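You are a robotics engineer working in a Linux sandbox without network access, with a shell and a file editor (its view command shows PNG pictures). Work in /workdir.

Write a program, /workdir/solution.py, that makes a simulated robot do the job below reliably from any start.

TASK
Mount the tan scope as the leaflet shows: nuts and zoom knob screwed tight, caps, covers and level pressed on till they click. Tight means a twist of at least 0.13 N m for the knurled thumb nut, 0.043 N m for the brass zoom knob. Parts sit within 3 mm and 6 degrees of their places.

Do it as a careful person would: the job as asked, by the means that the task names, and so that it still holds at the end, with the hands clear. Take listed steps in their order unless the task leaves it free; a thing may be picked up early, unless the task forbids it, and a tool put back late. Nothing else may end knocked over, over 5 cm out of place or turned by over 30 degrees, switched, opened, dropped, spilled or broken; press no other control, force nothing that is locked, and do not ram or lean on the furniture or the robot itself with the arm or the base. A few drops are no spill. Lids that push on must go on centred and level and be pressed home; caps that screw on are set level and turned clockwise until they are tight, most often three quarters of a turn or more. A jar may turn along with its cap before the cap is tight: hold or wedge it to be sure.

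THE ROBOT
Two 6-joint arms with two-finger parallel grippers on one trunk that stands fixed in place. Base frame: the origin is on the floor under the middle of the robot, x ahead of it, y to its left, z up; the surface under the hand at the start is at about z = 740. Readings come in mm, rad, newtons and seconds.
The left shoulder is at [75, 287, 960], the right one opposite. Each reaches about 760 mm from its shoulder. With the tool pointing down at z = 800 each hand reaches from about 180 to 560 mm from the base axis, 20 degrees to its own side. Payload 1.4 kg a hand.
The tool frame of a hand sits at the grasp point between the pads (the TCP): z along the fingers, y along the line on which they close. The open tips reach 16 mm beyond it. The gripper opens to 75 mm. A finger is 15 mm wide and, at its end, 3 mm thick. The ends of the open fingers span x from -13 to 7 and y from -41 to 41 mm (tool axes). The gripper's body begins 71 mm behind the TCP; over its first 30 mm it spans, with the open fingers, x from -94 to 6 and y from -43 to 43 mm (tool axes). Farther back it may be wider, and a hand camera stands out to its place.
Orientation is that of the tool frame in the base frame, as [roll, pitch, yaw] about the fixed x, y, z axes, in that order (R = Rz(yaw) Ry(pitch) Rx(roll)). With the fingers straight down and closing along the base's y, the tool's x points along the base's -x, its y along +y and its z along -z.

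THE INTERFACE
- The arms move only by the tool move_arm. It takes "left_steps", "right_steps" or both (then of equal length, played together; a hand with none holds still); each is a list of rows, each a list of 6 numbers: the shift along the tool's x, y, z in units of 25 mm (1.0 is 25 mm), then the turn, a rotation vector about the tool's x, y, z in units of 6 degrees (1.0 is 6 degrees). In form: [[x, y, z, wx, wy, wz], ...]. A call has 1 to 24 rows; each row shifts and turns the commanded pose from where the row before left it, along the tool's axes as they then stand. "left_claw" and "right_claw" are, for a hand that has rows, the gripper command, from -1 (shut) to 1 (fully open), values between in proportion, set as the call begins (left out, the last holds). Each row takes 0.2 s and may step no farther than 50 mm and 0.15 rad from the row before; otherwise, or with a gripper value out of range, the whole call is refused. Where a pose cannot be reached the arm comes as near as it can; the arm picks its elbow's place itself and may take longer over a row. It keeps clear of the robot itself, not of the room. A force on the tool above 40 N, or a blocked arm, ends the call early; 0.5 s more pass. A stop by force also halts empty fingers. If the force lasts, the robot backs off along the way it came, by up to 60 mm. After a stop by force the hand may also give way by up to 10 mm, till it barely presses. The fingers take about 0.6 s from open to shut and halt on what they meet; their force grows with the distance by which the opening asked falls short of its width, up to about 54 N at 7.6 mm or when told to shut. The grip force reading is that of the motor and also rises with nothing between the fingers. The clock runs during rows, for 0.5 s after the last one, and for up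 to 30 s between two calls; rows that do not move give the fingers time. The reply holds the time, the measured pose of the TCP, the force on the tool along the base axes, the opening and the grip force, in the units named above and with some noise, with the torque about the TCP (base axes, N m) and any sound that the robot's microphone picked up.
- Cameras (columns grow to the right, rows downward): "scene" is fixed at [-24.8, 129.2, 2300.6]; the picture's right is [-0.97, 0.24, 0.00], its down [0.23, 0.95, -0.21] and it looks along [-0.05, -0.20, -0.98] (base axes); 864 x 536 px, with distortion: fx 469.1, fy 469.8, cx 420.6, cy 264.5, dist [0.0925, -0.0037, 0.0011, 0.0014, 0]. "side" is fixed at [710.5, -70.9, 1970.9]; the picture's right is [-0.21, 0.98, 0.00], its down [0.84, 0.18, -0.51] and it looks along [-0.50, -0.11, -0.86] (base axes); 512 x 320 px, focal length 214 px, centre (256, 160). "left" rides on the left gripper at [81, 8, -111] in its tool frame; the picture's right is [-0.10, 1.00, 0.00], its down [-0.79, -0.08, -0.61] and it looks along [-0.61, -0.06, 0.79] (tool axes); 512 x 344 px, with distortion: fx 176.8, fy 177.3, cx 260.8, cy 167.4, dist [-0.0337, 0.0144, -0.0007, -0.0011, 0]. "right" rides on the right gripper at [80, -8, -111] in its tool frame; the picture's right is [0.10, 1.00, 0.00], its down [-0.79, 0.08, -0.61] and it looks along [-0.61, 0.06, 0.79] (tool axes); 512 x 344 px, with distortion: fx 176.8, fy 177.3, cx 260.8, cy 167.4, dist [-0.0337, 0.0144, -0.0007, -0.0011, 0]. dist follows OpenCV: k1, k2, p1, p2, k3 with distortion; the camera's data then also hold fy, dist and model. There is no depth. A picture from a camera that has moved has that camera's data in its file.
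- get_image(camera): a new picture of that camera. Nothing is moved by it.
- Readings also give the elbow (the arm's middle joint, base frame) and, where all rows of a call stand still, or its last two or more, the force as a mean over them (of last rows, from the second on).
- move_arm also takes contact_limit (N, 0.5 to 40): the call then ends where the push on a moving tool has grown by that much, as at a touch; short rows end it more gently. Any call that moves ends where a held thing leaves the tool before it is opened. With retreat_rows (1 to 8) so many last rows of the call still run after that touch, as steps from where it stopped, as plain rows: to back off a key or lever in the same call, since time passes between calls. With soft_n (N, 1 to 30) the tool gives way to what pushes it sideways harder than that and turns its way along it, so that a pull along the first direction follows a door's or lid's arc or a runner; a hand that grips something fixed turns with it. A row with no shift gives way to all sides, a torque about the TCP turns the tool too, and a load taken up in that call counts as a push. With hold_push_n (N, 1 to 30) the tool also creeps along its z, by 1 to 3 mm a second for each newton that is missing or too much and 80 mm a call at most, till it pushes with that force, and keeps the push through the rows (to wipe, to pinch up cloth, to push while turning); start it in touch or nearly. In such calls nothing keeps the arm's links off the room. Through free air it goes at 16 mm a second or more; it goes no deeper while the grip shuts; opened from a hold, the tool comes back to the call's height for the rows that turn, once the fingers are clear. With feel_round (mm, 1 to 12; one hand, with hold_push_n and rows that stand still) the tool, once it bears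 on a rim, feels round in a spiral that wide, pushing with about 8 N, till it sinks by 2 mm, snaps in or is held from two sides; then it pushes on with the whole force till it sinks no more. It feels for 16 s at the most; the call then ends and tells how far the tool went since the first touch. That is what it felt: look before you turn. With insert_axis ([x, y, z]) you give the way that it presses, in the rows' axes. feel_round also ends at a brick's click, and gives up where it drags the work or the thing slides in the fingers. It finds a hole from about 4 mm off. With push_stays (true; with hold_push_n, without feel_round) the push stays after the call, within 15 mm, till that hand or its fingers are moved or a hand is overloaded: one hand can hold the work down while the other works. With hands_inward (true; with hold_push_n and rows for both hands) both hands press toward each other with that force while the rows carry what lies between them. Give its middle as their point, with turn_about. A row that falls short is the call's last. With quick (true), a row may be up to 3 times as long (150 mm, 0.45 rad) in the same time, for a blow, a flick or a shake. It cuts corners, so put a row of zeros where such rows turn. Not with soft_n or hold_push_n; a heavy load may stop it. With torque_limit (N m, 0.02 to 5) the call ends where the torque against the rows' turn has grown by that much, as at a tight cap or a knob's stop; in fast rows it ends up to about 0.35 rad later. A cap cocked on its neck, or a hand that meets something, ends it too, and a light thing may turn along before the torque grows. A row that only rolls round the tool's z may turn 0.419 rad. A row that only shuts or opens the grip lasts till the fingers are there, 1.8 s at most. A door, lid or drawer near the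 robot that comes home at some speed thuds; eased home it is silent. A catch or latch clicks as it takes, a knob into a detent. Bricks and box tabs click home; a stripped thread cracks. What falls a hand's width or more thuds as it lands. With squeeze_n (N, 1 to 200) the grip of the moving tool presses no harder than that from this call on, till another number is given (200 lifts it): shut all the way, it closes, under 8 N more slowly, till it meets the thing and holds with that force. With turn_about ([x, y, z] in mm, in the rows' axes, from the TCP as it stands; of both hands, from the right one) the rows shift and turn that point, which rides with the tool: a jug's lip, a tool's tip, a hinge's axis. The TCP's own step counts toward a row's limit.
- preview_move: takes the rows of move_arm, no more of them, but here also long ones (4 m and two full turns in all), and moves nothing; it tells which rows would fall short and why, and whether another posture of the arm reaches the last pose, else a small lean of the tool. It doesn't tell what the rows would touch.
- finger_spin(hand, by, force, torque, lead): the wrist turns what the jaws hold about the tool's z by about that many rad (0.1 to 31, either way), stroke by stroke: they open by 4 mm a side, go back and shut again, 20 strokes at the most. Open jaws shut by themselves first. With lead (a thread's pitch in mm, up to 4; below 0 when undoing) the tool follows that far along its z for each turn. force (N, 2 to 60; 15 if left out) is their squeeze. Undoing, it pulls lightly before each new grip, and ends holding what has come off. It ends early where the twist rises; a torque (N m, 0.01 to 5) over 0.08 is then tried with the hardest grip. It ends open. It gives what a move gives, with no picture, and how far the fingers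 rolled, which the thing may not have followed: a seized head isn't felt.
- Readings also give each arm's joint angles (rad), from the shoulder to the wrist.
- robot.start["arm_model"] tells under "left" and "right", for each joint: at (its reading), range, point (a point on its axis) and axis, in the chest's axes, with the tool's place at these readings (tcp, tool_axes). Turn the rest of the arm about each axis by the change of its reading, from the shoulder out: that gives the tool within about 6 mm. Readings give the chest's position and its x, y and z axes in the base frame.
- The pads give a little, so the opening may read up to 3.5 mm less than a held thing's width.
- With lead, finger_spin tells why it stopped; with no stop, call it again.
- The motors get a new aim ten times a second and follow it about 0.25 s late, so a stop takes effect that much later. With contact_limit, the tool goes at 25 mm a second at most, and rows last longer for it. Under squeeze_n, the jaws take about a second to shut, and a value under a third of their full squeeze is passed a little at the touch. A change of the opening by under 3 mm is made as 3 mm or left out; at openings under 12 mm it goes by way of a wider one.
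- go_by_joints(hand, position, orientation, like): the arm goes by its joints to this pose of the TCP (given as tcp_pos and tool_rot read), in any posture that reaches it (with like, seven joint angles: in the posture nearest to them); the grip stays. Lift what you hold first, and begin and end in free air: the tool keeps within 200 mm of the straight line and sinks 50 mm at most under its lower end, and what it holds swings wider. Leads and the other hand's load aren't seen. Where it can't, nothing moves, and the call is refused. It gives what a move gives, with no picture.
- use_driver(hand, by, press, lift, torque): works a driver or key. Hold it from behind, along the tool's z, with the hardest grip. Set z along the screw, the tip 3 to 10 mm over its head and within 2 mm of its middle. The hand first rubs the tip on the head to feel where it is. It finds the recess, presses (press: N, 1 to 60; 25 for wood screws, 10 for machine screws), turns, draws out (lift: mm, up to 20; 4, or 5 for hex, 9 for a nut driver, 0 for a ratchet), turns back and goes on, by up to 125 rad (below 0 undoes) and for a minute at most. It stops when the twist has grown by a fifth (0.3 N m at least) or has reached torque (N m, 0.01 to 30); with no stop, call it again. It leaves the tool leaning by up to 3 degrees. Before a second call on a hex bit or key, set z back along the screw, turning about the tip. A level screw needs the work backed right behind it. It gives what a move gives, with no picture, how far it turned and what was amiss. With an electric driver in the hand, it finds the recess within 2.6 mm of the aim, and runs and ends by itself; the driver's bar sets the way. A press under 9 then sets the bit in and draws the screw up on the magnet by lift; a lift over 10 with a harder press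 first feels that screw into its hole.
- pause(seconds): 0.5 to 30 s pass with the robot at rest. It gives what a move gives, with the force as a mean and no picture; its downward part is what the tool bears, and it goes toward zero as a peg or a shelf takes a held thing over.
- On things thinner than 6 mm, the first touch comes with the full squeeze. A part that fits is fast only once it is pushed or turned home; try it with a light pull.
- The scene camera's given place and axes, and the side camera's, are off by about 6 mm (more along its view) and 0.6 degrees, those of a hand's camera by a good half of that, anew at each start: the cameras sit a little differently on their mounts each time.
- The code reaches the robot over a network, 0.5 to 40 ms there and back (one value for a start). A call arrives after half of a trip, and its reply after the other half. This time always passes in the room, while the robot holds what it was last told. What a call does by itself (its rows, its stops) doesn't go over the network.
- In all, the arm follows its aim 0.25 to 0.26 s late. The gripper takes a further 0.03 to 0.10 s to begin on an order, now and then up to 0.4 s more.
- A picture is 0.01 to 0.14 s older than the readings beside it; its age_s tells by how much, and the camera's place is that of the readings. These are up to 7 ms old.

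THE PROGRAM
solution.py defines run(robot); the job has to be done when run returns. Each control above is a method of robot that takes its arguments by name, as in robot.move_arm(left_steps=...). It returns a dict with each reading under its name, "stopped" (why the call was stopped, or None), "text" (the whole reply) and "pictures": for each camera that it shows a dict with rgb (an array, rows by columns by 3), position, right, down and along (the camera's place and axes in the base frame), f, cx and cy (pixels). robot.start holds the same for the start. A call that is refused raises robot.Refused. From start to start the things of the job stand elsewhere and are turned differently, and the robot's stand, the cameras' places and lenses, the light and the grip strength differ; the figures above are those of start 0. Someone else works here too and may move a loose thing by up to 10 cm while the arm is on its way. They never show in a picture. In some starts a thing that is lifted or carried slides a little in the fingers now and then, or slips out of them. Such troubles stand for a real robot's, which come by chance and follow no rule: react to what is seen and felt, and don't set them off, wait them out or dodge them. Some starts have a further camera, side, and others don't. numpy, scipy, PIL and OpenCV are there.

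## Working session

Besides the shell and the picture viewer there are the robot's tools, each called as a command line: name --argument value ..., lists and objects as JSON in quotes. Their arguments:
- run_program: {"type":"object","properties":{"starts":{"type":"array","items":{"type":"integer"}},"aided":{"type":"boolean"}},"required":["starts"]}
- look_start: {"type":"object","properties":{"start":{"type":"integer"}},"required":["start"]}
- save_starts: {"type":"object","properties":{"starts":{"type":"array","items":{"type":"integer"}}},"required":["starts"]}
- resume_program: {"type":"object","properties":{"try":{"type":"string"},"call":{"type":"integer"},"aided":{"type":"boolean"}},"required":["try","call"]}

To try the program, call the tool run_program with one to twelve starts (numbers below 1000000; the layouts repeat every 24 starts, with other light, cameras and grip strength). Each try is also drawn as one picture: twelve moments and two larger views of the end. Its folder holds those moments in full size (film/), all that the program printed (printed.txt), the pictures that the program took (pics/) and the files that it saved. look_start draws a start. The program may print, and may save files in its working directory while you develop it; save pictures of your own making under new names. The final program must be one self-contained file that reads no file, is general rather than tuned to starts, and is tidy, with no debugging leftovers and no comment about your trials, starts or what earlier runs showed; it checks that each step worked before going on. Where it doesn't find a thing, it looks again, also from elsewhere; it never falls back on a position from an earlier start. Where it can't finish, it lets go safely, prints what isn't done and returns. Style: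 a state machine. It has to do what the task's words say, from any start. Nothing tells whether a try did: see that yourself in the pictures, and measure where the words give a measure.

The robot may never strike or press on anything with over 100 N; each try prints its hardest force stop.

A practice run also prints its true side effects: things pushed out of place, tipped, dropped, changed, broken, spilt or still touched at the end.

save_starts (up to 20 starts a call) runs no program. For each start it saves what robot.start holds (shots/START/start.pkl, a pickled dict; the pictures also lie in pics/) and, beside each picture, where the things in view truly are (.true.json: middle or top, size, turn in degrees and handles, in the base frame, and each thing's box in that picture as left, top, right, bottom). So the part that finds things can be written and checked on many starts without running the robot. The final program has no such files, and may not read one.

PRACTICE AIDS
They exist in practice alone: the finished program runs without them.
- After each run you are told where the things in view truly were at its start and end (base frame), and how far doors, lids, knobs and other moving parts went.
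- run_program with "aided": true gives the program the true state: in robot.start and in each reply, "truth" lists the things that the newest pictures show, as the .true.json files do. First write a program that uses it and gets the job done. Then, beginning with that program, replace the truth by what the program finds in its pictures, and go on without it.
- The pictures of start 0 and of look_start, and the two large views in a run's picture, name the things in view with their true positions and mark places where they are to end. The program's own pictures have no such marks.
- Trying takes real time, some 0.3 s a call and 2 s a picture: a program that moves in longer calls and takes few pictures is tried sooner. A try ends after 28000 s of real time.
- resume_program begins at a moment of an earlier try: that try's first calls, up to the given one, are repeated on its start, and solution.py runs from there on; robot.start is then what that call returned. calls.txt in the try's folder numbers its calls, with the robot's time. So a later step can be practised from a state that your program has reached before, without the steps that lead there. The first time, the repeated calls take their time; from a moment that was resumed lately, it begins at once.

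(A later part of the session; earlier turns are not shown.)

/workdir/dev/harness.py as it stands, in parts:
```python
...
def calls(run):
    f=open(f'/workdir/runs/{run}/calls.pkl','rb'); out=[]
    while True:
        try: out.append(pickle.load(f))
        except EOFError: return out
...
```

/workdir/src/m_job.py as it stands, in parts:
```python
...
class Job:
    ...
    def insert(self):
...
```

run_program --starts '[112,113,114,115,116,117,118,119,120,121,122,123]'

```text
start 112: the program ran to its end; ended at 1537 s after 1051 calls; force stops 0; side effects: none; picture: runs/032_start112/film.png
truly, at the start (base frame, mm): tan scope middle [540.0, 135.0, 789.0], turned -90.0 degrees; plain ring strap middle [563.0, -195.0, 762.0], turned 34.0 degrees; ring strap with red seat middle [537.0, -97.0, 765.0], turned -77.0 degrees; knurled thumb nut middle [311.0, 12.0, 762.0], turned 11.0 degrees; knurled thumb nut middle [308.0, -405.0, 762.0], turned 17.0 degrees; knurled thumb nut middle [460.0, -389.0, 762.0], turned -27.0 degrees; knurled thumb nut middle [348.0, -197.0, 762.0], turned 105.0 degrees; red spirit level middle [518.0, -313.0, 761.0], turned 120.0 degrees; brass zoom knob middle [410.0, -450.0, 776.0], turned -90.0 degrees; large turret cap middle [425.0, 190.0, 762.0], turned 9.0 degrees; small turret cap middle [360.0, 201.0, 766.0], turned -90.0 degrees; big lens cover middle [356.0, -244.0, 781.0], turned 0.0 degrees; small lens cover middle [371.0, 284.0, 775.0], turned 0.0 degrees; scope mount jig middle [430.0, -80.0, 789.0], turned -90.0 degrees; green work board middle [430.0, -80.0, 761.0], turned -90.0 degrees; brass rod guide middle [565.0, 445.0, 767.0], turned -90.0 degrees
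truly, at the end (base frame, mm): tan scope middle [428.0, -81.0, 815.0], turned -89.0 degrees; plain ring strap middle [428.0, -28.0, 821.0], turned -89.0 degrees; ring strap with red seat middle [429.0, -133.0, 824.0], turned -89.0 degrees; knurled thumb nut middle [457.0, -28.0, 832.0], turned 144.0 degrees; knurled thumb nut middle [458.0, -132.0, 832.0], turned 125.0 degrees; knurled thumb nut middle [400.0, -133.0, 832.0], turned 157.0 degrees; knurled thumb nut middle [399.0, -29.0, 832.0], turned 90.0 degrees; red spirit level middle [429.0, -133.0, 842.0], turned 90.0 degrees; brass zoom knob middle [427.0, 11.0, 852.0], turned -50.0 degrees; large turret cap middle [428.0, -81.0, 841.0], turned 17.0 degrees; small turret cap middle [399.0, -82.0, 811.0], turned -89.0 degrees; big lens cover middle [430.0, -241.0, 811.0], turned 1.0 degrees; small lens cover middle [427.0, 79.0, 811.0], turned 1.0 degrees; brass rod guide middle [565.0, 445.0, 767.0], turned -90.0 degrees; patch tin middle [565.0, 540.0, 767.0], turned -90.0 degrees

start 113: the program ran to its end; ended at 1781 s after 1273 calls; force stops 0; side effects: none; picture: runs/032_start113/film.png
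truly, at the start (base frame, mm): tan scope middle [590.0, 185.0, 789.0], turned -90.0 degrees; plain ring strap middle [591.0, -434.0, 762.0], turned -88.0 degrees; ring strap with red seat middle [365.0, -427.0, 765.0], turned 145.0 degrees; knurled thumb nut middle [359.0, -91.0, 762.0], turned 20.0 degrees; knurled thumb nut middle [364.0, -326.0, 762.0], turned 60.0 degrees; knurled thumb nut middle [491.0, -211.0, 762.0], turned 95.0 degrees; knurled thumb nut middle [371.0, -265.0, 762.0], turned 88.0 degrees; red spirit level middle [534.0, -293.0, 761.0], turned -60.0 degrees; brass zoom knob middle [460.0, -400.0, 776.0], turned -90.0 degrees; large turret cap middle [514.0, 121.0, 762.0], turned -161.0 degrees; small turret cap middle [410.0, 251.0, 766.0], turned -90.0 degrees; big lens cover middle [406.0, -194.0, 781.0], turned 0.0 degrees; small lens cover middle [421.0, 334.0, 775.0], turned 0.0 degrees; scope mount jig middle [480.0, -30.0, 789.0], turned -90.0 degrees; green work board middle [480.0, -30.0, 761.0], turned -90.0 degrees
truly, at the end (base frame, mm): tan scope middle [479.0, -30.0, 815.0], turned -89.0 degrees; plain ring strap middle [479.0, 22.0, 821.0], turned -89.0 degrees; ring strap with red seat middle [480.0, -83.0, 824.0], turned -89.0 degrees; knurled thumb nut middle [509.0, -81.0, 832.0], turned 139.0 degrees; knurled thumb nut middle [508.0, 23.0, 832.0], turned 142.0 degrees; knurled thumb nut middle [450.0, 22.0, 832.0], turned -165.0 degrees; knurled thumb nut middle [451.0, -82.0, 832.0], turned 130.0 degrees; red spirit level middle [480.0, -83.0, 842.0], turned -90.0 degrees; brass zoom knob middle [478.0, 62.0, 852.0], turned -45.0 degrees; large turret cap middle [479.0, -30.0, 841.0], turned -37.0 degrees;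 small turret cap middle [450.0, -31.0, 811.0], turned -89.0 degrees; big lens cover middle [481.0, -190.0, 811.0], turned 1.0 degrees; small lens cover middle [477.0, 130.0, 811.0], turned 1.0 degrees; brass rod guide middle [615.0, 495.0, 767.0], turned -90.0 degrees; patch tin middle [615.0, 590.0, 767.0], turned -90.0 degrees

start 114: the program ran to its end; ended at 2265 s after 1799 calls; force stops 0; side effects: none; picture: runs/032_start114/film.png
truly, at the start (base frame, mm): tan scope middle [540.0, 135.0, 789.0], turned -90.0 degrees; plain ring strap middle [560.0, -288.0, 762.0], turned 59.0 degrees; ring strap with red seat middle [611.0, -150.0, 750.0], turned -177.0 degrees; knurled thumb nut middle [471.0, -434.0, 762.0], turned 18.0 degrees; knurled thumb nut middle [296.0, -369.0, 762.0], turned -23.0 degrees; knurled thumb nut middle [346.0, -133.0, 762.0], turned -16.0 degrees; knurled thumb nut middle [516.0, -394.0, 762.0], turned 60.0 degrees; red spirit level middle [420.0, -289.0, 761.0], turned -112.0 degrees; brass zoom knob middle [410.0, -450.0, 776.0], turned -90.0 degrees; large turret cap middle [309.0, 221.0, 762.0], turned -62.0 degrees; small turret cap middle [360.0, 201.0, 766.0], turned -90.0 degrees; big lens cover middle [356.0, -244.0, 781.0], turned 0.0 degrees; small lens cover middle [371.0, 284.0, 775.0], turned 0.0 degrees; scope mount jig middle [430.0, -80.0, 789.0], turned -90.0 degrees; green work board middle [430.0, -80.0, 761.0], turned -90.0 degrees
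truly, at the end (base frame, mm): tan scope middle [430.0, -92.0, 815.0], turned -89.0 degrees; plain ring strap middle [429.0, -31.0, 821.0], turned 91.0 degrees; ring strap with red seat middle [431.0, -135.0, 824.0], turned 91.0 degrees; knurled thumb nut middle [460.0, -134.0, 832.0], turned 158.0 degrees; knurled thumb nut middle [458.0, -30.0, 832.0], turned 166.0 degrees; knurled thumb nut middle [400.0, -31.0, 832.0], turned -158.0 degrees; knurled thumb nut middle [402.0, -135.0, 832.0], turned 129.0 degrees; red spirit level middle [431.0, -135.0, 842.0], turned -90.0 degrees; brass zoom knob middle [428.0, 0.0, 852.0], turned 20.0 degrees; large turret cap middle [430.0, -92.0, 841.0], turned -40.0 degrees; small turret cap middle [401.0, -92.0, 811.0], turned -89.0 degrees; big lens cover middle [433.0, -252.0, 811.0], turned 1.0 degrees; small lens cover middle [428.0, 70.0, 811.0], turned 1.0 degrees; patch tin middle [565.0, 540.0, 767.0], turned -90.0 degrees
Trouble: the small cover doesn't go on
Seems out of place: scope
Seems out of place: big cover
Seems out of place: small cover

start 115: the program ran to its end; ended at 2105 s after 1664 calls; force stops 0; side effects: none; picture: runs/032_start115/film.png
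truly, at the start (base frame, mm): tan scope middle [540.0, 235.0, 789.0], turned -90.0 degrees; plain ring strap middle [398.0, -249.0, 762.0], turned -97.0 degrees; ring strap with red seat middle [517.0, -309.0, 765.0], turned -107.0 degrees; knurled thumb nut middle [651.0, -194.0, 750.0], turned 167.0 degrees; knurled thumb nut middle [274.0, 16.0, 762.0], turned 127.0 degrees; knurled thumb nut middle [398.0, -389.0, 762.0], turned 63.0 degrees; knurled thumb nut middle [497.0, -144.0, 762.0], turned -63.0 degrees; red spirit level middle [571.0, -363.0, 761.0], turned 178.0 degrees; brass zoom knob middle [410.0, -350.0, 776.0], turned -90.0 degrees; large turret cap middle [299.0, 353.0, 762.0], turned 155.0 degrees; small turret cap middle [360.0, 301.0, 766.0], turned -90.0 degrees; big lens cover middle [356.0, -144.0, 781.0], turned 0.0 degrees; small lens cover middle [371.0, 384.0, 775.0], turned 0.0 degrees; scope mount jig middle [430.0, 20.0, 789.0], turned -90.0 degrees; green work board middle [430.0, 20.0, 761.0], turned -90.0 degrees
truly, at the end (base frame, mm): tan scope middle [430.0, 19.0, 815.0], turned -90.0 degrees; plain ring strap middle [430.0, 72.0, 821.0], turned -90.0 degrees; ring strap with red seat middle [429.0, -32.0, 824.0], turned -90.0 degrees; knurled thumb nut middle [401.0, 72.0, 832.0], turned -141.0 degrees; knurled thumb nut middle [459.0, 72.0, 832.0], turned 116.0 degrees; knurled thumb nut middle [400.0, -32.0, 832.0], turned 127.0 degrees; knurled thumb nut middle [458.0, -32.0, 832.0], turned 133.0 degrees; red spirit level middle [429.0, -32.0, 842.0], turned 90.0 degrees; brass zoom knob middle [429.0, 111.0, 852.0], turned -62.0 degrees; large turret cap middle [429.0, 19.0, 841.0], turned -75.0 degrees; small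 turret cap middle [400.0, 19.0, 811.0], turned -90.0 degrees; big lens cover middle [429.0, -141.0, 811.0], turned 0.0 degrees; small lens cover middle [430.0, 179.0, 811.0], turned 0.0 degrees; brass rod guide middle [565.0, 545.0, 767.0], turned -90.0 degrees; patch tin middle [565.0, 640.0, 767.0], turned -90.0 degrees
Trouble: no free way for the right hand
Trouble: the zoom knob doesn't go on
Trouble: the zoom knob doesn't go on

start 116: the program ran to its end; ended at 1613 s after 1156 calls; force stops 0; side effects: none; picture: runs/032_start116/film.png
truly, at the start (base frame, mm): tan scope middle [540.0, 185.0, 789.0], turned -90.0 degrees; plain ring strap middle [539.0, 4.0, 762.0], turned 94.0 degrees; ring strap with red seat middle [486.0, -313.0, 765.0], turned -16.0 degrees; knurled thumb nut middle [357.0, -367.0, 762.0], turned 64.0 degrees; knurled thumb nut middle [541.0, -155.0, 762.0], turned 71.0 degrees; knurled thumb nut middle [292.0, -264.0, 762.0], turned -32.0 degrees; knurled thumb nut middle [583.0, -246.0, 762.0], turned 56.0 degrees; red spirit level middle [464.0, -379.0, 761.0], turned 98.0 degrees; brass zoom knob middle [410.0, -400.0, 776.0], turned -90.0 degrees; large turret cap middle [357.0, 424.0, 757.0], turned 167.0 degrees; small turret cap middle [360.0, 251.0, 766.0], turned -90.0 degrees; big lens cover middle [356.0, -194.0, 781.0], turned 0.0 degrees; small lens cover middle [371.0, 334.0, 775.0], turned 0.0 degrees; scope mount jig middle [430.0, -30.0, 789.0], turned -90.0 degrees; green work board middle [430.0, -30.0, 761.0], turned -90.0 degrees
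truly, at the end (base frame, mm): tan scope middle [428.0, -29.0, 815.0], turned -89.0 degrees; plain ring strap middle [427.0, 23.0, 821.0], turned 91.0 degrees; ring strap with red seat middle [428.0, -82.0, 824.0], turned 91.0 degrees; knurled thumb nut middle [456.0, 23.0, 832.0], turned 150.0 degrees; knurled thumb nut middle [398.0, 22.0, 832.0], turned 158.0 degrees; knurled thumb nut middle [457.0, -81.0, 832.0], turned 132.0 degrees; knurled thumb nut middle [399.0, -82.0, 832.0], turned 130.0 degrees; red spirit level middle [428.0, -82.0, 842.0], turned 90.0 degrees; brass zoom knob middle [426.0, 63.0, 852.0], turned -20.0 degrees; large turret cap middle [427.0, -29.0, 841.0], turned 170.0 degrees; small turret cap middle [399.0, -30.0, 811.0], turned -89.0 degrees; big lens cover middle [430.0, -189.0, 811.0], turned 1.0 degrees; small lens cover middle [426.0, 131.0, 811.0], turned 1.0 degrees; brass rod guide middle [565.0, 495.0, 767.0], turned -90.0 degrees; patch tin middle [565.0, 590.0, 767.0], turned -90.0 degrees

start 117: the program ran to its end; ended at 1795 s after 1305 calls; force stops 0; side effects: none; picture: runs/032_start117/film.png
truly, at the start (base frame, mm): tan scope middle [590.0, 235.0, 789.0], turned -90.0 degrees; plain ring strap middle [348.0, -253.0, 762.0], turned 117.0 degrees; ring strap with red seat middle [590.0, -293.0, 765.0], turned 81.0 degrees; knurled thumb nut middle [455.0, -312.0, 762.0], turned 41.0 degrees; knurled thumb nut middle [416.0, -364.0, 762.0], turned 67.0 degrees; knurled thumb nut middle [606.0, -395.0, 762.0], turned 91.0 degrees; knurled thumb nut middle [379.0, -77.0, 762.0], turned 41.0 degrees; red spirit level middle [360.0, -202.0, 761.0], turned 113.0 degrees; brass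 zoom knob middle [460.0, -350.0, 776.0], turned -90.0 degrees; large turret cap middle [478.0, 331.0, 762.0], turned -105.0 degrees; small turret cap middle [410.0, 301.0, 766.0], turned -90.0 degrees; big lens cover middle [406.0, -144.0, 781.0], turned 0.0 degrees; small lens cover middle [421.0, 384.0, 775.0], turned 0.0 degrees; scope mount jig middle [480.0, 20.0, 789.0], turned -90.0 degrees; green work board middle [480.0, 20.0, 761.0], turned -90.0 degrees
truly, at the end (base frame, mm): tan scope middle [480.0, 23.0, 815.0], turned -90.0 degrees; plain ring strap middle [480.0, 73.0, 821.0], turned 90.0 degrees; ring strap with red seat middle [480.0, -31.0, 824.0], turned 90.0 degrees; knurled thumb nut middle [509.0, -32.0, 832.0], turned -168.0 degrees; knurled thumb nut middle [510.0, 72.0, 832.0], turned 133.0 degrees; knurled thumb nut middle [452.0, 72.0, 832.0], turned 151.0 degrees; knurled thumb nut middle [451.0, -32.0, 832.0], turned 98.0 degrees; red spirit level middle [480.0, -31.0, 842.0], turned 90.0 degrees; brass zoom knob middle [480.0, 115.0, 852.0], turned -29.0 degrees; large turret cap middle [480.0, 23.0, 841.0], turned 68.0 degrees; small turret cap middle [451.0, 23.0, 811.0], turned -91.0 degrees; big lens cover middle [480.0, -137.0, 811.0], turned 0.0 degrees; small lens cover middle [481.0, 183.0, 811.0], turned 0.0 degrees; brass rod guide middle [615.0, 545.0, 767.0], turned -90.0 degrees
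Trouble: the small cap is held the wrong way round
Trouble: the small cap is held the wrong way round

start 118: the program ran to its end; ended at 2074 s after 1497 calls; force stops 0; side effects: optic side cap on the floor; picture: runs/032_start118/film.png
truly, at the start (base frame, mm): tan scope middle [540.0, 285.0, 789.0], turned -90.0 degrees; plain ring strap middle [554.0, -27.0, 762.0], turned -165.0 degrees; ring strap with red seat middle [579.0, -237.0, 762.0], turned -111.0 degrees; knurled thumb nut middle [289.0, -189.0, 762.0], turned -63.0 degrees; knurled thumb nut middle [577.0, -309.0, 762.0], turned 39.0 degrees; knurled thumb nut middle [357.0, -5.0, 762.0], turned 68.0 degrees; knurled thumb nut middle [564.0, -93.0, 762.0], turned 0.0 degrees; red spirit level middle [462.0, -145.0, 761.0], turned 170.0 degrees; brass zoom knob middle [410.0, -300.0, 776.0], turned -90.0 degrees; large turret cap middle [598.0, 235.0, 757.0], turned 96.0 degrees; small turret cap middle [360.0, 351.0, 766.0], turned -90.0 degrees; big lens cover middle [356.0, -94.0, 781.0], turned 0.0 degrees; small lens cover middle [371.0, 434.0, 775.0], turned 0.0 degrees; scope mount jig middle [430.0, 70.0, 789.0], turned -90.0 degrees; green work board middle [430.0, 70.0, 761.0], turned -90.0 degrees
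truly, at the end (base frame, mm): tan scope middle [478.0, 78.0, 815.0], turned -112.0 degrees; plain ring strap middle [498.0, 125.0, 821.0], turned -112.0 degrees; ring strap with red seat middle [458.0, 28.0, 824.0], turned -112.0 degrees; knurled thumb nut middle [485.0, 18.0, 832.0], turned 137.0 degrees; knurled thumb nut middle [471.0, 136.0, 832.0], turned 172.0 degrees; knurled thumb nut middle [431.0, 39.0, 832.0], turned 131.0 degrees; knurled thumb nut middle [524.0, 114.0, 832.0], turned 31.0 degrees; red spirit level middle [458.0, 28.0, 842.0], turned 67.0 degrees; brass zoom knob middle [514.0, 163.0, 852.0], turned 19.0 degrees; large turret cap middle [479.0, 78.0, 841.0], turned 115.0 degrees; small turret cap middle [990.0, 992.0, 10.0], turned -149.0 degrees; big lens cover middle [418.0, -70.0, 811.0], turned -22.0 degrees; small lens cover middle [539.0, 226.0, 811.0], turned -22.0 degrees; brass rod guide middle [565.0, 595.0, 767.0], turned -90.0 degrees; patch tin middle [565.0, 690.0, 767.0], turned -90.0 degrees
Trouble: no free way for the right hand
Trouble: the left arm was stopped on its way
Trouble: the big cover can't be brought over its place

start 119: the program ran to its end; ended at 1764 s after 1253 calls; force stops 0; side effects: none; picture: runs/032_start119/film.png
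truly, at the start (base frame, mm): tan scope middle [540.0, 135.0, 789.0], turned -90.0 degrees; plain ring strap middle [526.0, -73.0, 762.0], turned -83.0 degrees; ring strap with red seat middle [497.0, -395.0, 765.0], turned -80.0 degrees; knurled thumb nut middle [543.0, -490.0, 762.0], turned -34.0 degrees; knurled thumb nut middle [541.0, -168.0, 762.0], turned -11.0 degrees; knurled thumb nut middle [453.0, -267.0, 762.0], turned -11.0 degrees; knurled thumb nut middle [299.0, -272.0, 762.0], turned -27.0 degrees; red spirit level middle [282.0, -368.0, 761.0], turned -113.0 degrees; brass zoom knob middle [410.0, -450.0, 776.0], turned -90.0 degrees; large turret cap middle [319.0, -93.0, 762.0], turned -101.0 degrees; small turret cap middle [360.0, 201.0, 766.0], turned -90.0 degrees; big lens cover middle [356.0, -244.0, 781.0], turned 0.0 degrees; small lens cover middle [371.0, 284.0, 775.0], turned 0.0 degrees; scope mount jig middle [430.0, -80.0, 789.0], turned -90.0 degrees; green work board middle [430.0, -80.0, 761.0], turned -90.0 degrees
truly, at the end (base frame, mm): tan scope middle [429.0, -80.0, 815.0], turned -89.0 degrees; plain ring strap middle [428.0, -29.0, 821.0], turned -89.0 degrees; ring strap with red seat middle [430.0, -133.0, 824.0], turned -89.0 degrees; knurled thumb nut middle [457.0, -28.0, 832.0], turned -91.0 degrees; knurled thumb nut middle [401.0, -133.0, 832.0], turned 146.0 degrees; knurled thumb nut middle [399.0, -29.0, 832.0], turned 134.0 degrees; knurled thumb nut middle [459.0, -132.0, 832.0], turned 144.0 degrees; red spirit level middle [430.0, -133.0, 842.0], turned -90.0 degrees; brass zoom knob middle [427.0, 12.0, 852.0], turned 43.0 degrees; large turret cap middle [429.0, -80.0, 841.0], turned 63.0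 degrees; small turret cap middle [400.0, -80.0, 811.0], turned -89.0 degrees; big lens cover middle [432.0, -240.0, 811.0], turned 1.0 degrees; small lens cover middle [427.0, 81.0, 811.0], turned 1.0 degrees; brass rod guide middle [565.0, 445.0, 767.0], turned -90.0 degrees; patch tin middle [565.0, 540.0, 767.0], turned -90.0 degrees
Trouble: the scope slipped out

start 120: the program ran to its end; ended at 1756 s after 1297 calls; force stops 0; side effects: none; picture: runs/032_start120/film.png
truly, at the start (base frame, mm): tan scope middle [540.0, 135.0, 789.0], turned -90.0 degrees; plain ring strap middle [587.0, -173.0, 758.0], turned -99.0 degrees; ring strap with red seat middle [443.0, -225.0, 765.0], turned -87.0 degrees; knurled thumb nut middle [502.0, -493.0, 762.0], turned 58.0 degrees; knurled thumb nut middle [512.0, -150.0, 762.0], turned 86.0 degrees; knurled thumb nut middle [546.0, -479.0, 762.0], turned 15.0 degrees; knurled thumb nut middle [551.0, -215.0, 762.0], turned 106.0 degrees; red spirit level middle [583.0, -493.0, 761.0], turned 158.0 degrees; brass zoom knob middle [410.0, -450.0, 776.0], turned -90.0 degrees; large turret cap middle [326.0, 47.0, 762.0], turned -36.0 degrees; small turret cap middle [360.0, 201.0, 766.0], turned -90.0 degrees; big lens cover middle [356.0, -244.0, 781.0], turned 0.0 degrees; small lens cover middle [371.0, 284.0, 775.0], turned 0.0 degrees; scope mount jig middle [430.0, -80.0, 789.0], turned -90.0 degrees; green work board middle [430.0, -80.0, 761.0], turned -90.0 degrees
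truly, at the end (base frame, mm): tan scope middle [429.0, -81.0, 815.0], turned -89.0 degrees; plain ring strap middle [428.0, -30.0, 821.0], turned -89.0 degrees; ring strap with red seat middle [430.0, -134.0, 824.0], turned -89.0 degrees; knurled thumb nut middle [459.0, -132.0, 832.0], turned 110.0 degrees; knurled thumb nut middle [399.0, -30.0, 832.0], turned 166.0 degrees; knurled thumb nut middle [457.0, -28.0, 832.0], turned 129.0 degrees; knurled thumb nut middle [401.0, -134.0, 832.0], turned 151.0 degrees; red spirit level middle [430.0, -134.0, 842.0], turned -89.0 degrees; brass zoom knob middle [427.0, 11.0, 852.0], turned -38.0 degrees; large turret cap middle [429.0, -81.0, 841.0], turned -39.0 degrees; small turret cap middle [400.0, -82.0, 811.0], turned -89.0 degrees; big lens cover middle [433.0, -241.0, 811.0], turned 1.0 degrees; small lens cover middle [426.0, 79.0, 811.0], turned 1.0 degrees; brass rod guide middle [565.0, 445.0, 767.0], turned -90.0 degrees

start 121: the program ran to its end; ended at 1726 s after 1245 calls; force stops 0; side effects: none; picture: runs/032_start121/film.png
truly, at the start (base frame, mm): tan scope middle [540.0, 135.0, 789.0], turned -90.0 degrees; plain ring strap middle [553.0, -84.0, 762.0], turned -178.0 degrees; ring strap with red seat middle [491.0, -254.0, 765.0], turned 4.0 degrees; knurled thumb nut middle [357.0, -60.0, 762.0], turned 103.0 degrees; knurled thumb nut middle [287.0, -225.0, 762.0], turned -31.0 degrees; knurled thumb nut middle [335.0, -427.0, 762.0], turned 100.0 degrees; knurled thumb nut middle [574.0, -206.0, 762.0], turned 53.0 degrees; red spirit level middle [443.0, -267.0, 761.0], turned -73.0 degrees; brass zoom knob middle [410.0, -450.0, 776.0], turned -90.0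 degrees; large turret cap middle [317.0, 219.0, 762.0], turned 180.0 degrees; small turret cap middle [360.0, 201.0, 766.0], turned -90.0 degrees; big lens cover middle [356.0, -244.0, 781.0], turned 0.0 degrees; small lens cover middle [371.0, 284.0, 775.0], turned 0.0 degrees; scope mount jig middle [430.0, -80.0, 789.0], turned -90.0 degrees; brass rod guide middle [565.0, 445.0, 767.0], turned -90.0 degrees; green work board middle [430.0, -80.0, 761.0], turned -90.0 degrees
truly, at the end (base frame, mm): tan scope middle [428.0, -81.0, 815.0], turned -89.0 degrees; plain ring strap middle [427.0, -29.0, 821.0], turned -89.0 degrees; ring strap with red seat middle [429.0, -133.0, 824.0], turned 91.0 degrees; knurled thumb nut middle [400.0, -133.0, 832.0], turned 86.0 degrees; knurled thumb nut middle [458.0, -132.0, 832.0], turned 165.0 degrees; knurled thumb nut middle [456.0, -28.0, 832.0], turned 131.0 degrees; knurled thumb nut middle [398.0, -29.0, 832.0], turned 88.0 degrees; red spirit level middle [429.0, -133.0, 842.0], turned -90.0 degrees; brass zoom knob middle [427.0, 11.0, 852.0], turned -39.0 degrees; large turret cap middle [428.0, -81.0, 841.0], turned -155.0 degrees; small turret cap middle [399.0, -82.0, 811.0], turned -89.0 degrees; big lens cover middle [430.0, -242.0, 811.0], turned 1.0 degrees; small lens cover middle [426.0, 79.0, 811.0], turned 1.0 degrees; brass rod guide middle [565.0, 445.0, 767.0], turned -90.0 degrees; patch tin middle [565.0, 540.0, 767.0], turned -90.0 degrees

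start 122: the program ran to its end; ended at 1576 s after 1100 calls; force stops 0; side effects: none; picture: runs/032_start122/film.png
truly, at the start (base frame, mm): tan scope middle [540.0, 185.0, 789.0], turned -90.0 degrees; plain ring strap middle [407.0, -266.0, 762.0], turned -179.0 degrees; ring strap with red seat middle [572.0, -38.0, 765.0], turned 141.0 degrees; knurled thumb nut middle [489.0, -278.0, 762.0], turned -65.0 degrees; knurled thumb nut middle [302.0, -1.0, 762.0], turned 64.0 degrees; knurled thumb nut middle [365.0, -377.0, 762.0], turned -26.0 degrees; knurled thumb nut middle [342.0, -143.0, 762.0], turned 19.0 degrees; red spirit level middle [440.0, -430.0, 761.0], turned 91.0 degrees; brass zoom knob middle [410.0, -400.0, 776.0], turned -90.0 degrees; large turret cap middle [460.0, 348.0, 762.0], turned -77.0 degrees; small turret cap middle [360.0, 251.0, 766.0], turned -90.0 degrees; big lens cover middle [356.0, -194.0, 781.0], turned 0.0 degrees; small lens cover middle [371.0, 334.0, 775.0], turned 0.0 degrees; scope mount jig middle [430.0, -30.0, 789.0], turned -90.0 degrees; green work board middle [430.0, -30.0, 761.0], turned -90.0 degrees; brass rod guide middle [565.0, 495.0, 767.0], turned -90.0 degrees
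truly, at the end (base frame, mm): tan scope middle [429.0, -31.0, 815.0], turned -89.0 degrees; plain ring strap middle [428.0, 23.0, 821.0], turned -89.0 degrees; ring strap with red seat middle [430.0, -83.0, 824.0], turned 91.0 degrees; knurled thumb nut middle [457.0, 23.0, 832.0], turned 109.0 degrees; knurled thumb nut middle [401.0, -82.0, 832.0], turned 39.0 degrees; knurled thumb nut middle [459.0, -81.0, 832.0], turned 139.0 degrees; knurled thumb nut middle [399.0, 22.0, 832.0], turned 67.0 degrees; red spirit level middle [430.0, -83.0, 842.0], turned 91.0 degrees; brass zoom knob middle [427.0, 61.0, 852.0], turned 0.0 degrees; large turret cap middle [429.0, -31.0, 841.0], turned 75.0 degrees; small turret cap middle [400.0, -31.0, 811.0], turned -89.0 degrees; big lens cover middle [431.0, -191.0, 811.0], turned 1.0 degrees; small lens cover middle [427.0, 129.0, 811.0], turned 1.0 degrees; brass rod guide middle [565.0, 495.0, 767.0], turned -90.0 degrees; patch tin middle [565.0, 590.0, 767.0], turned -90.0 degrees
Trouble: the large cap is held the wrong way round
Trouble: no free way for the right hand

start 123: the program ran to its end; ended at 1745 s after 1255 calls; force stops 0; side effects: none; picture: runs/032_start123/film.png
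truly, at the start (base frame, mm): tan scope middle [540.0, 285.0, 789.0], turned -90.0 degrees; plain ring strap middle [590.0, 9.0, 758.0], turned -26.0 degrees; ring strap with red seat middle [504.0, -92.0, 765.0], turned -84.0 degrees; knurled thumb nut middle [468.0, -189.0, 762.0], turned 91.0 degrees; knurled thumb nut middle [590.0, -88.0, 762.0], turned 98.0 degrees; knurled thumb nut middle [329.0, -252.0, 762.0], turned -67.0 degrees; knurled thumb nut middle [291.0, -41.0, 762.0], turned 71.0 degrees; red spirit level middle [476.0, -323.0, 761.0], turned 99.0 degrees; brass zoom knob middle [410.0, -300.0, 776.0], turned -90.0 degrees; large turret cap middle [293.0, 94.0, 762.0], turned -90.0 degrees; small turret cap middle [360.0, 351.0, 766.0], turned -90.0 degrees; big lens cover middle [356.0, -94.0, 781.0], turned 0.0 degrees; small lens cover middle [371.0, 434.0, 775.0], turned 0.0 degrees; scope mount jig middle [430.0, 70.0, 789.0], turned -90.0 degrees; green work board middle [430.0, 70.0, 761.0], turned -90.0 degrees
truly, at the end (base frame, mm): tan scope middle [430.0, 71.0, 815.0], turned -90.0 degrees; plain ring strap middle [430.0, 122.0, 821.0], turned -90.0 degrees; ring strap with red seat middle [430.0, 18.0, 824.0], turned -90.0 degrees; knurled thumb nut middle [459.0, 18.0, 832.0], turned 168.0 degrees; knurled thumb nut middle [401.0, 122.0, 832.0], turned -143.0 degrees; knurled thumb nut middle [401.0, 18.0, 832.0], turned 103.0 degrees; knurled thumb nut middle [459.0, 122.0, 832.0], turned 166.0 degrees; red spirit level middle [430.0, 18.0, 842.0], turned 90.0 degrees; brass zoom knob middle [430.0, 163.0, 852.0], turned 39.0 degrees; large turret cap middle [430.0, 71.0, 841.0], turned 107.0 degrees; small turret cap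 middle [401.0, 71.0, 811.0], turned -90.0 degrees; big lens cover middle [430.0, -89.0, 811.0], turned 0.0 degrees; small lens cover middle [430.0, 232.0, 811.0], turned 0.0 degrees; brass rod guide middle [565.0, 595.0, 767.0], turned -90.0 degrees; patch tin middle [565.0, 690.0, 767.0], turned -90.0 degrees
Trouble: no free way for the right hand
Trouble: the fingers missed the small cap
```

```bash
cd /workdir; ls runs/032_start114 | head; ls runs/032_start114/pics | head -8; ls runs/032_start114/pics | wc -l; head -c 1500 runs/032_start114/calls.txt; python3 - <<'EOF'
import pickle
c=pickle.load(open('/workdir/runs/032_start114/calls.pkl','rb')); print(type(c),len(c)); 
x=c[3] if isinstance(c,list) else c
print(str(x)[:1500])
EOF
cat dev/harness.py | head -60
```

```text
calls.txt
film
film.png
pics
printed.txt
solution.py
000_left.json
000_left.png
000_right.json
000_right.png
000_scene.json
000_scene.png
000_side.json
000_side.png
568
1 3.3 s move_arm
2 5.1 s move_arm
3 5.1 s get_image
4 7.2 s move_arm
5 7.2 s get_image
6 10.7 s move_arm
7 12.9 s move_arm
8 12.9 s get_image
9 15.0 s move_arm
10 15.0 s get_image
11 47.8 s move_arm
12 52.2 s move_arm
13 52.2 s get_image
14 53.8 s move_arm
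15 53.9 s get_image
16 55.3 s move_arm
17 56.0 s move_arm
18 56.8 s move_arm
19 58.2 s move_arm
20 59.6 s move_arm
21 59.6 s get_image
22 62.7 s move_arm
23 62.7 s get_image
24 68.0 s move_arm
25 68.9 s move_arm
26 69.7 s move_arm
27 69.7 s get_image
28 70.1 s get_image
29 71.1 s move_arm
30 72.1 s move_arm
31 73.0 s move_arm
32 73.7 s move_arm
33 73.8 s get_image
34 74.1 s get_image
35 75.0 s move_arm
36 75.8 s move_arm
37 76.8 s move_arm
38 77.5 s move_arm
39 77.5 s get_image
40 77.9 s get_image
41 78.9 s move_arm
42 79.7 s move_arm
43 80.4 s move_arm
44 81.2 s move_arm
45 81.9 s move_arm
46 82.7 s move_arm
47 83.4 s move_arm
48 84.2 s move_arm
49 84.9 s move_arm
50 85.7 s move_arm
51 86.4 s move_arm
52 87.1 s move_arm
53 87.9 s move_arm
54 88.6 s move_arm
55 89.4 s move_arm
56 90.1 s move_arm
57 90.9 s move_arm
58 91.6 s move_arm
59 92.6 s move_arm
60 92.6 s get_image
61 93.0 s get_image
62 94.2 s move_arm
63 95.5 s move_arm
64 95.5 s get_image
65 95.9 s get_image
66 100.8 s move_arm
67 106.8 s move_arm
68 111.2 s move_arm
69 111.2 s get_image
70 113.4 s move_arm
71 113.4 s get_image
72 114.8 s move_arm
73 115.6 s move_arm
74 116.4 s move_arm
75 117.2 s move_arm
76 117.9 s move_arm
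77 118.9 s move_arm
78 120.2 s move_arm# development harness: logging, checkpoints, truth helpers
import pickle, sys, time, os, json, glob, traceback
np.set_printoptions(precision=2, suppress=True, linewidth=200)
LOGF=None; CAP=2300
def log(*a):
    global LOGF
    if LOGF is None: LOGF=open('log.txt','a')
    print(*a,file=LOGF,flush=True)
class Rec:
    "wraps the robot: counts and stores calls"
    def __init__(s,robot,n=0): s.r=robot; s.start=robot.start; s.Refused=robot.Refused; s.n=n; s.truth=robot.start.get('truth'); s.f=open('calls.pkl','ab'); s.t=robot.start.get('time_s',0); s.put('start',{},robot.start)
    def put(s,name,kw,d):
        d=dict(d)
        if name=='start' and 'pictures' in d: d['pictures']={k:v for k,v in d['pictures'].items() if k in('left','right')}
        elif d.get('pictures'): d['pictures']={k:{a:b for a,b in v.items() if a!='rgb'} for k,v in d['pictures'].items()}
        pickle.dump((s.n,name,kw,d),s.f); s.f.flush()
    def __getattr__(s,name):
        if name.startswith('__'): raise AttributeError(name)
        def call(**kw):
            if s.n>CAP: raise SystemError('call cap')
            s.n+=1; d=getattr(s.r,name)(**kw); s.put(name,kw,d); s.t=d.get('time_s',s.t)
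            if d.get('truth'): s.truth=d['truth']
            if 'time_s' in d: s.last=d
            return d
        return call
    def __reduce__(s): return (int,(s.n,))
def calls(run):
    f=open(f'/workdir/runs/{run}/calls.pkl','rb'); out=[]
    while True:
        try: out.append(pickle.load(f))
        except EOFError: return out
import io
class _P(pickle.Pickler):
    def persistent_id(s,o):
        if isinstance(o,type) and o.__name__ in globals() and globals()[o.__name__] is o and o.__module__==__name__: return o.__name__
class _U(pickle.Unpickler):
    def persistent_load(s,p): return globals()[p]
def dumps(o): b=io.BytesIO(); _P(b).dump(o); return b.getvalue()
def loads(b): return _U(io.BytesIO(b)).load()
def checkpoint(rec,obj,tag):
    open(f'ck_{tag}.pkl','wb').write(dumps((rec.n,obj))); log('CK',tag,'call',rec.n,'t',rec.t)
def restore(robot,run,tag):
    n,obj=loads(open(glob.glob(f'/workdir/runs/{run}*/ck_{tag}.pkl')[0],'rb').read())
    rec=Rec(robot,n); w=getattr(obj,'world',obj)
    for a in w.arms: a.robot=rec
    return rec,obj
TN={'tan scope':'scope','plain ring strap':'plain strap','ring strap with red seat':'red strap','knurled thumb nut':'nut','red spirit level':'level','brass zoom knob':'knob','large turret cap':'large cap','small turret cap':'small cap','big lens cover':'big cover','small lens cover':'small cover'}
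def alltruth(start):
    seen={}
    for f in glob.glob(f'/workdir/shots/{start%24}/pics/*.true.json'):
        for t in json.load(open(f))['things']: seen[(t['name'],tuple(t['centre']))]=t
    return [seen[k] for k in sorted(seen)]
def truth_pose(t):
    n,c,yaw=TN.get(t['name']),np.array(t['centre']),t['yaw']
    if n=='scope': return pose([c[0]+.3,c[1]+.3,786.4])
    if n in('plain strap','red strap','level') and t['tilt']>60: return pose(c,rot(Z,yaw+90)@rot(X,90))@pose(-SHAPES[n].centre)
    if n=='large cap' and t['tilt']>60: return pose(c,rot(Z,yaw)@rot(X,90))
    if n=='plain strap': return pose(c-[0,0,10],rot(Z,yaw+90))
    if n=='red strap': return pose(c-[0,0,13.3],rot(Z,yaw+90))
    if n=='level': return pose(c-[0,0,9.3],rot(Z,yaw+90))Traceback (most recent call last):
  File "<stdin>", line 2, in <module>
FileNotFoundError: [Errno 2] No such file or directory: '/workdir/runs/032_start114/calls.pkl'
```

View /workdir/runs/032_start118/film.png

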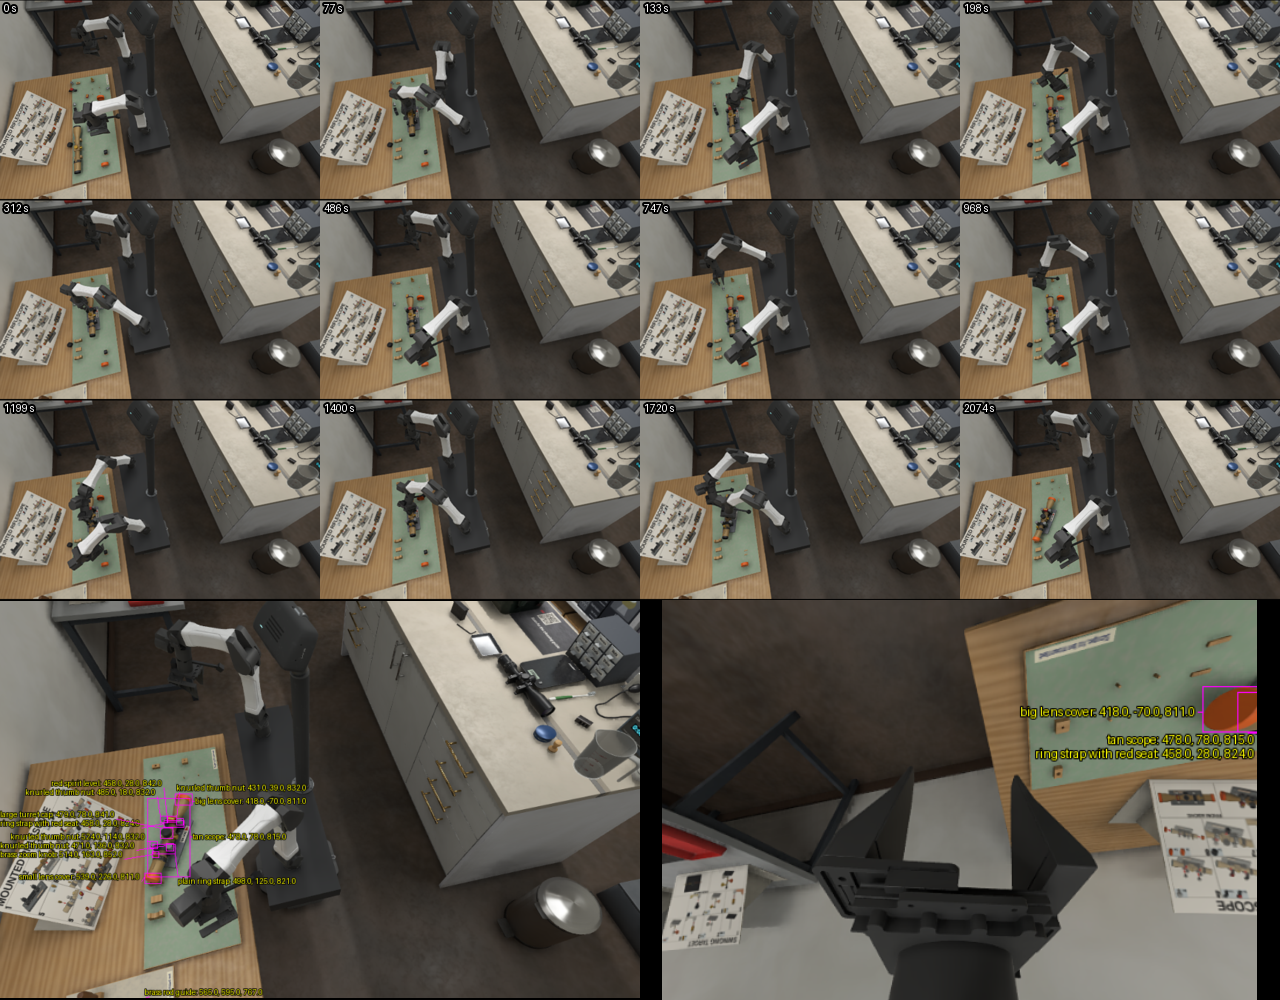

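```bash
cd /workdir; ls runs/032_start118/pics | tail -4; cat runs/032_start118/pics/$(ls runs/032_start118/pics | tail -2 | head -1); cat runs/032_start118/printed.txt; cat > dev/sheet2.py <<'EOF'
import sys,glob,json,cv2,numpy as np
def pics(run):
    gi=[l.split() for l in open(f'/workdir/runs/{run}/calls.txt') if 'get_image' in l]
    fs=sorted(f for f in glob.glob(f'/workdir/runs/{run}/pics/*.png') if not f.split('/')[-1].startswith('000_'))
    return list(zip(gi,fs)),len(gi),len(fs)
if __name__=='__main__':
    run,t0,t1=sys.argv[1],float(sys.argv[2]),float(sys.argv[3]); step=int(sys.argv[4]) if len(sys.argv)>4 else 1
    P,a,b=pics(run); P=[p for p in P if t0<=float(p[0][1])<=t1][::step]; print(a,b,len(P))
    ims=[]
    for g,f in P[:30]:
        im=cv2.resize(cv2.imread(f),(320,215),interpolation=cv2.INTER_AREA); cv2.putText(im,f"{g[0]} {g[1]}s {f.split('/')[-1][:-4]}",(2,14),0,0.45,(0,255,255),1); ims.append(im)
    while len(ims)%5: ims.append(0*ims[0])
    cv2.imwrite('/tmp/sheet.png',np.vstack([np.hstack(ims[i:i+5]) for i in range(0,len(ims),5)]))
EOF
python3 dev/sheet2.py 032_start118 1600 1900 1
```

```text
995_left.json
995_left.png
997_left.json
997_left.png
{"position": [231.1, 244.0, 893.3], "right": [-0.1697, 0.9854, 0.0151], "down": [0.5691, 0.0855, 0.8179], "along": [0.8046, 0.1473, -0.5753], "f": 176.8, "cx": 260.8, "cy": 167.4, "fy": 177.3, "dist": [-0.0337, 0.0144, -0.0007, -0.0011, 0], "model": "radial", "age_s": 0.037}Trouble: no free way for the right hand
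Trouble: the left arm was stopped on its way
Trouble: the big cover can't be brought over its place
263 263 37
```

```bash
cd /workdir; sed -i "s/fs=sorted(f for f in glob.glob(f'\/workdir\/runs\/{run}\/pics\/\*.png') if not f.split('\/')\[-1\].startswith('000_'))/fs=sorted((f for f in glob.glob(f'\/workdir\/runs\/{run}\/pics\/*.png') if not f.split('\/')[-1].startswith('000_')),key=lambda f:int(f.split('\/')[-1].split('_')[0]))/" dev/sheet2.py; python3 dev/sheet2.py 032_start118 1660 1900 1
```

```text
263 263 35
```

View /tmp/sheet.png

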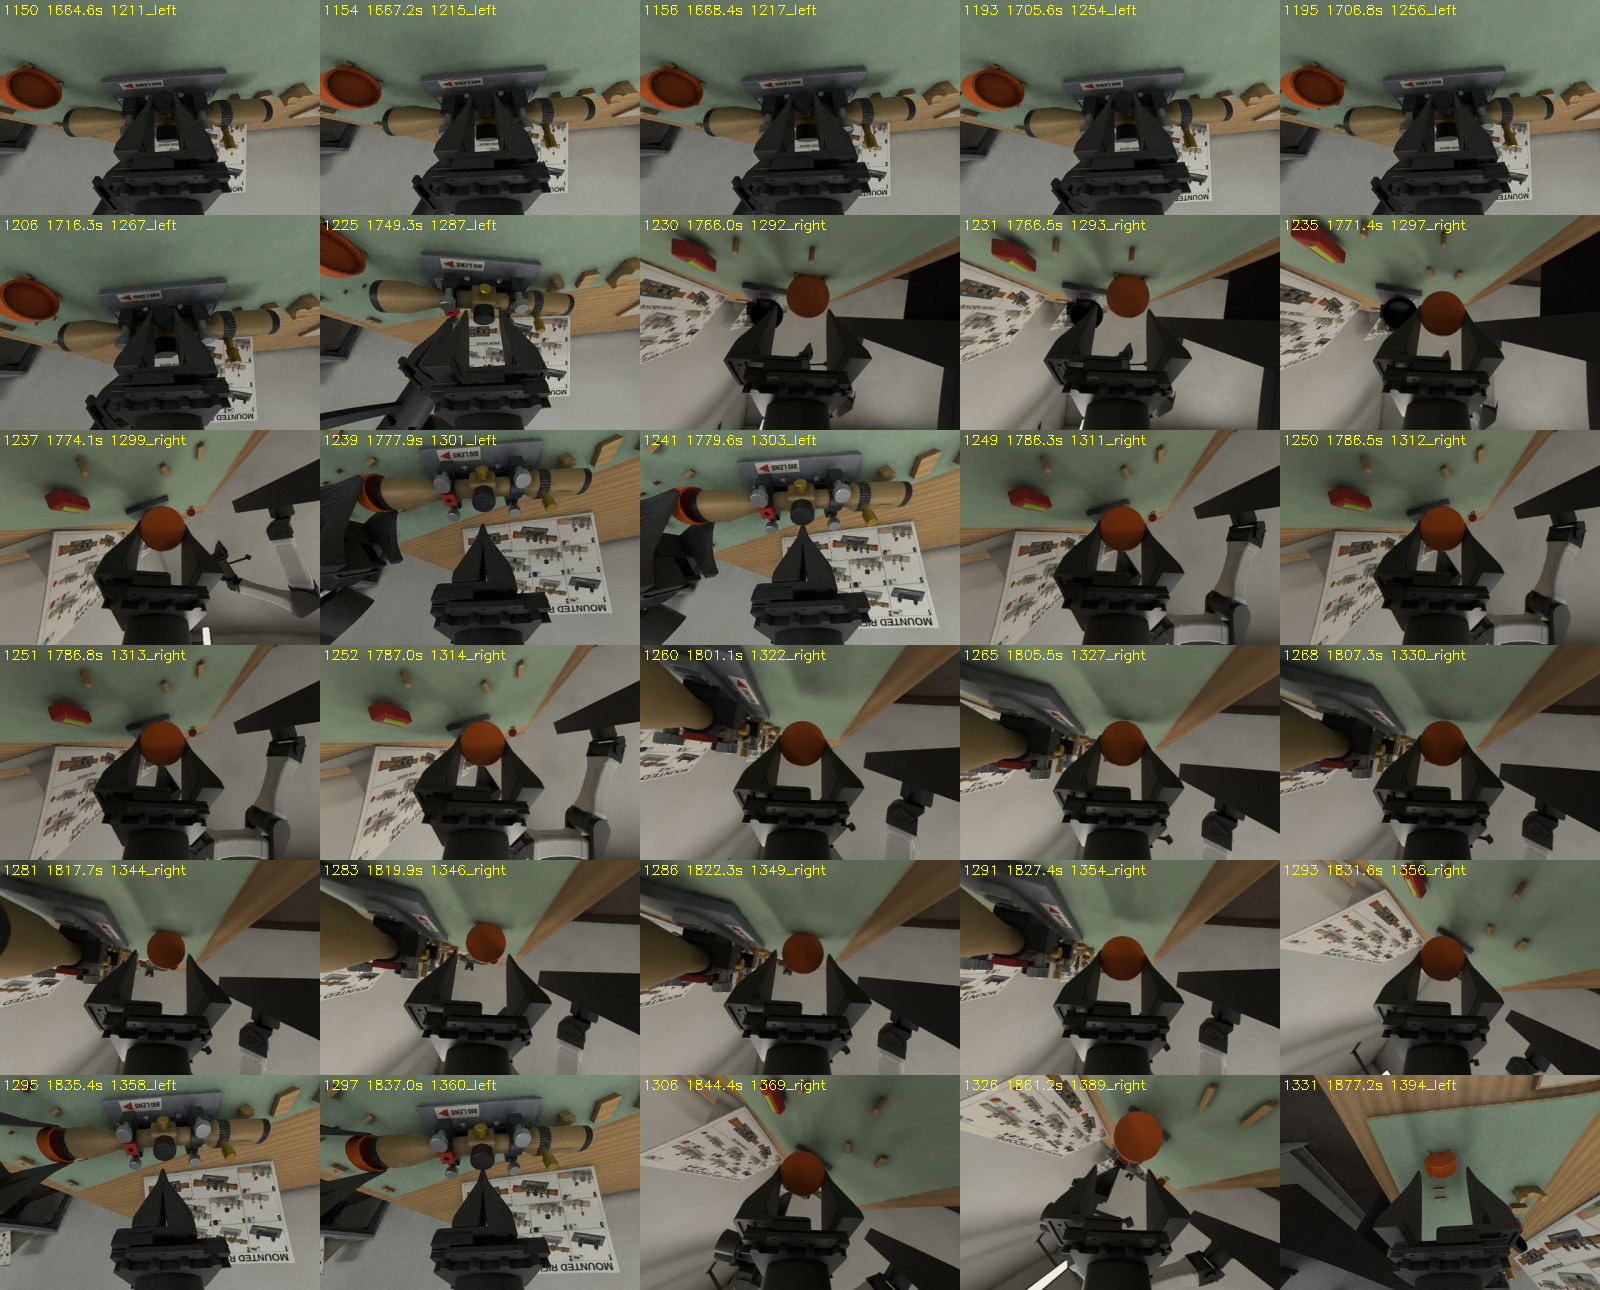

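```bash
cd /workdir; awk '$1>=1193 && $1<=1230 {printf "%s:%s%s ", $1,$2,($4=="get_image"?"*":"")}' runs/032_start118/calls.txt; echo; python3 - <<'EOF'
import sys,json,cv2,numpy as np
sys.path.insert(0,'dev'); from sheet2 import pics
P,_,_=pics('032_start118'); P=[p for p in P if 1500<=float(p[0][1])<=1750]
for g,f in P:
    j=json.load(open(f[:-4]+'.json')); print(g[0],g[1],f.split('/')[-1],j['position'],np.round(j['along'],2))
ims=[cv2.imread(f) for g,f in [P[0],P[len(P)//3],P[-6],P[-3],P[-2],P[-1]]]
cv2.imwrite('/tmp/sheet.png',np.vstack([np.hstack(ims[:3]),np.hstack(ims[3:])]))
EOF
```

```text
1193:1705.6* 1194:1706.8 1195:1706.8* 1196:1707.8 1197:1708.6 1198:1709.3 1199:1710.1 1200:1710.8 1201:1711.5 1202:1712.3 1203:1713.0 1204:1714.5 1205:1716.3 1206:1716.3* 1207:1718.9 1208:1720.2 1209:1721.5 1210:1723.0 1211:1724.3 1212:1725.7 1213:1727.0 1214:1727.7 1215:1731.8 1216:1735.7 1217:1737.9 1218:1740.6 1219:1743.3 1220:1744.7 1221:1745.4 1222:1747.0 1223:1747.9 1224:1749.2 1225:1749.3* 1226:1753.7 1227:1757.8 1228:1761.6 1229:1765.9 1230:1766.0* 
988 1501.6 1047_left.png [357.6, 192.5, 869.4] [-0.19  0.87 -0.46]
990 1506.6 1049_left.png [241.6, 72.1, 884.0] [ 0.91 -0.07 -0.41]
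992 1511.1 1051_right.png [375.3, -53.1, 978.4] [ 0.63  0.5  -0.6 ]
994 1512.5 1053_right.png [376.4, -52.3, 966.2] [ 0.63  0.49 -0.6 ]
1003 1520.5 1062_left.png [250.9, 72.9, 885.4] [ 0.9  -0.06 -0.42]
1037 1554.5 1097_left.png [249.3, 72.4, 885.5] [ 0.9  -0.06 -0.42]
1039 1555.9 1099_left.png [260.6, 88.1, 888.6] [ 0.89 -0.13 -0.43]
1042 1557.9 1102_left.png [262.5, 92.5, 888.1] [ 0.89 -0.15 -0.43]
1075 1591.1 1135_left.png [261.6, 91.0, 887.1] [ 0.89 -0.15 -0.43]
1079 1594.0 1139_left.png [269.1, 101.1, 887.8] [ 0.88 -0.19 -0.43]
1081 1595.1 1141_left.png [268.4, 101.4, 887.5] [ 0.88 -0.19 -0.43]
1112 1627.5 1172_left.png [269.0, 103.0, 888.0] [ 0.88 -0.18 -0.43]
1115 1629.3 1175_left.png [274.0, 109.3, 889.3] [ 0.88 -0.21 -0.43]
1150 1664.6 1211_left.png [272.6, 109.4, 886.4] [ 0.87 -0.22 -0.43]
1154 1667.2 1215_left.png [277.2, 112.0, 887.3] [ 0.87 -0.23 -0.43]
1156 1668.4 1217_left.png [278.4, 113.8, 890.8] [ 0.86 -0.23 -0.45]
1193 1705.6 1254_left.png [278.5, 111.8, 897.2] [ 0.84 -0.22 -0.49]
1195 1706.8 1256_left.png [280.8, 111.8, 898.4] [ 0.85 -0.23 -0.48]
1206 1716.3 1267_left.png [292.1, 113.8, 898.2] [ 0.83 -0.23 -0.5 ]
1225 1749.3 1287_left.png [323.3, 111.0, 938.3] [ 0.87 -0.24 -0.44]
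```

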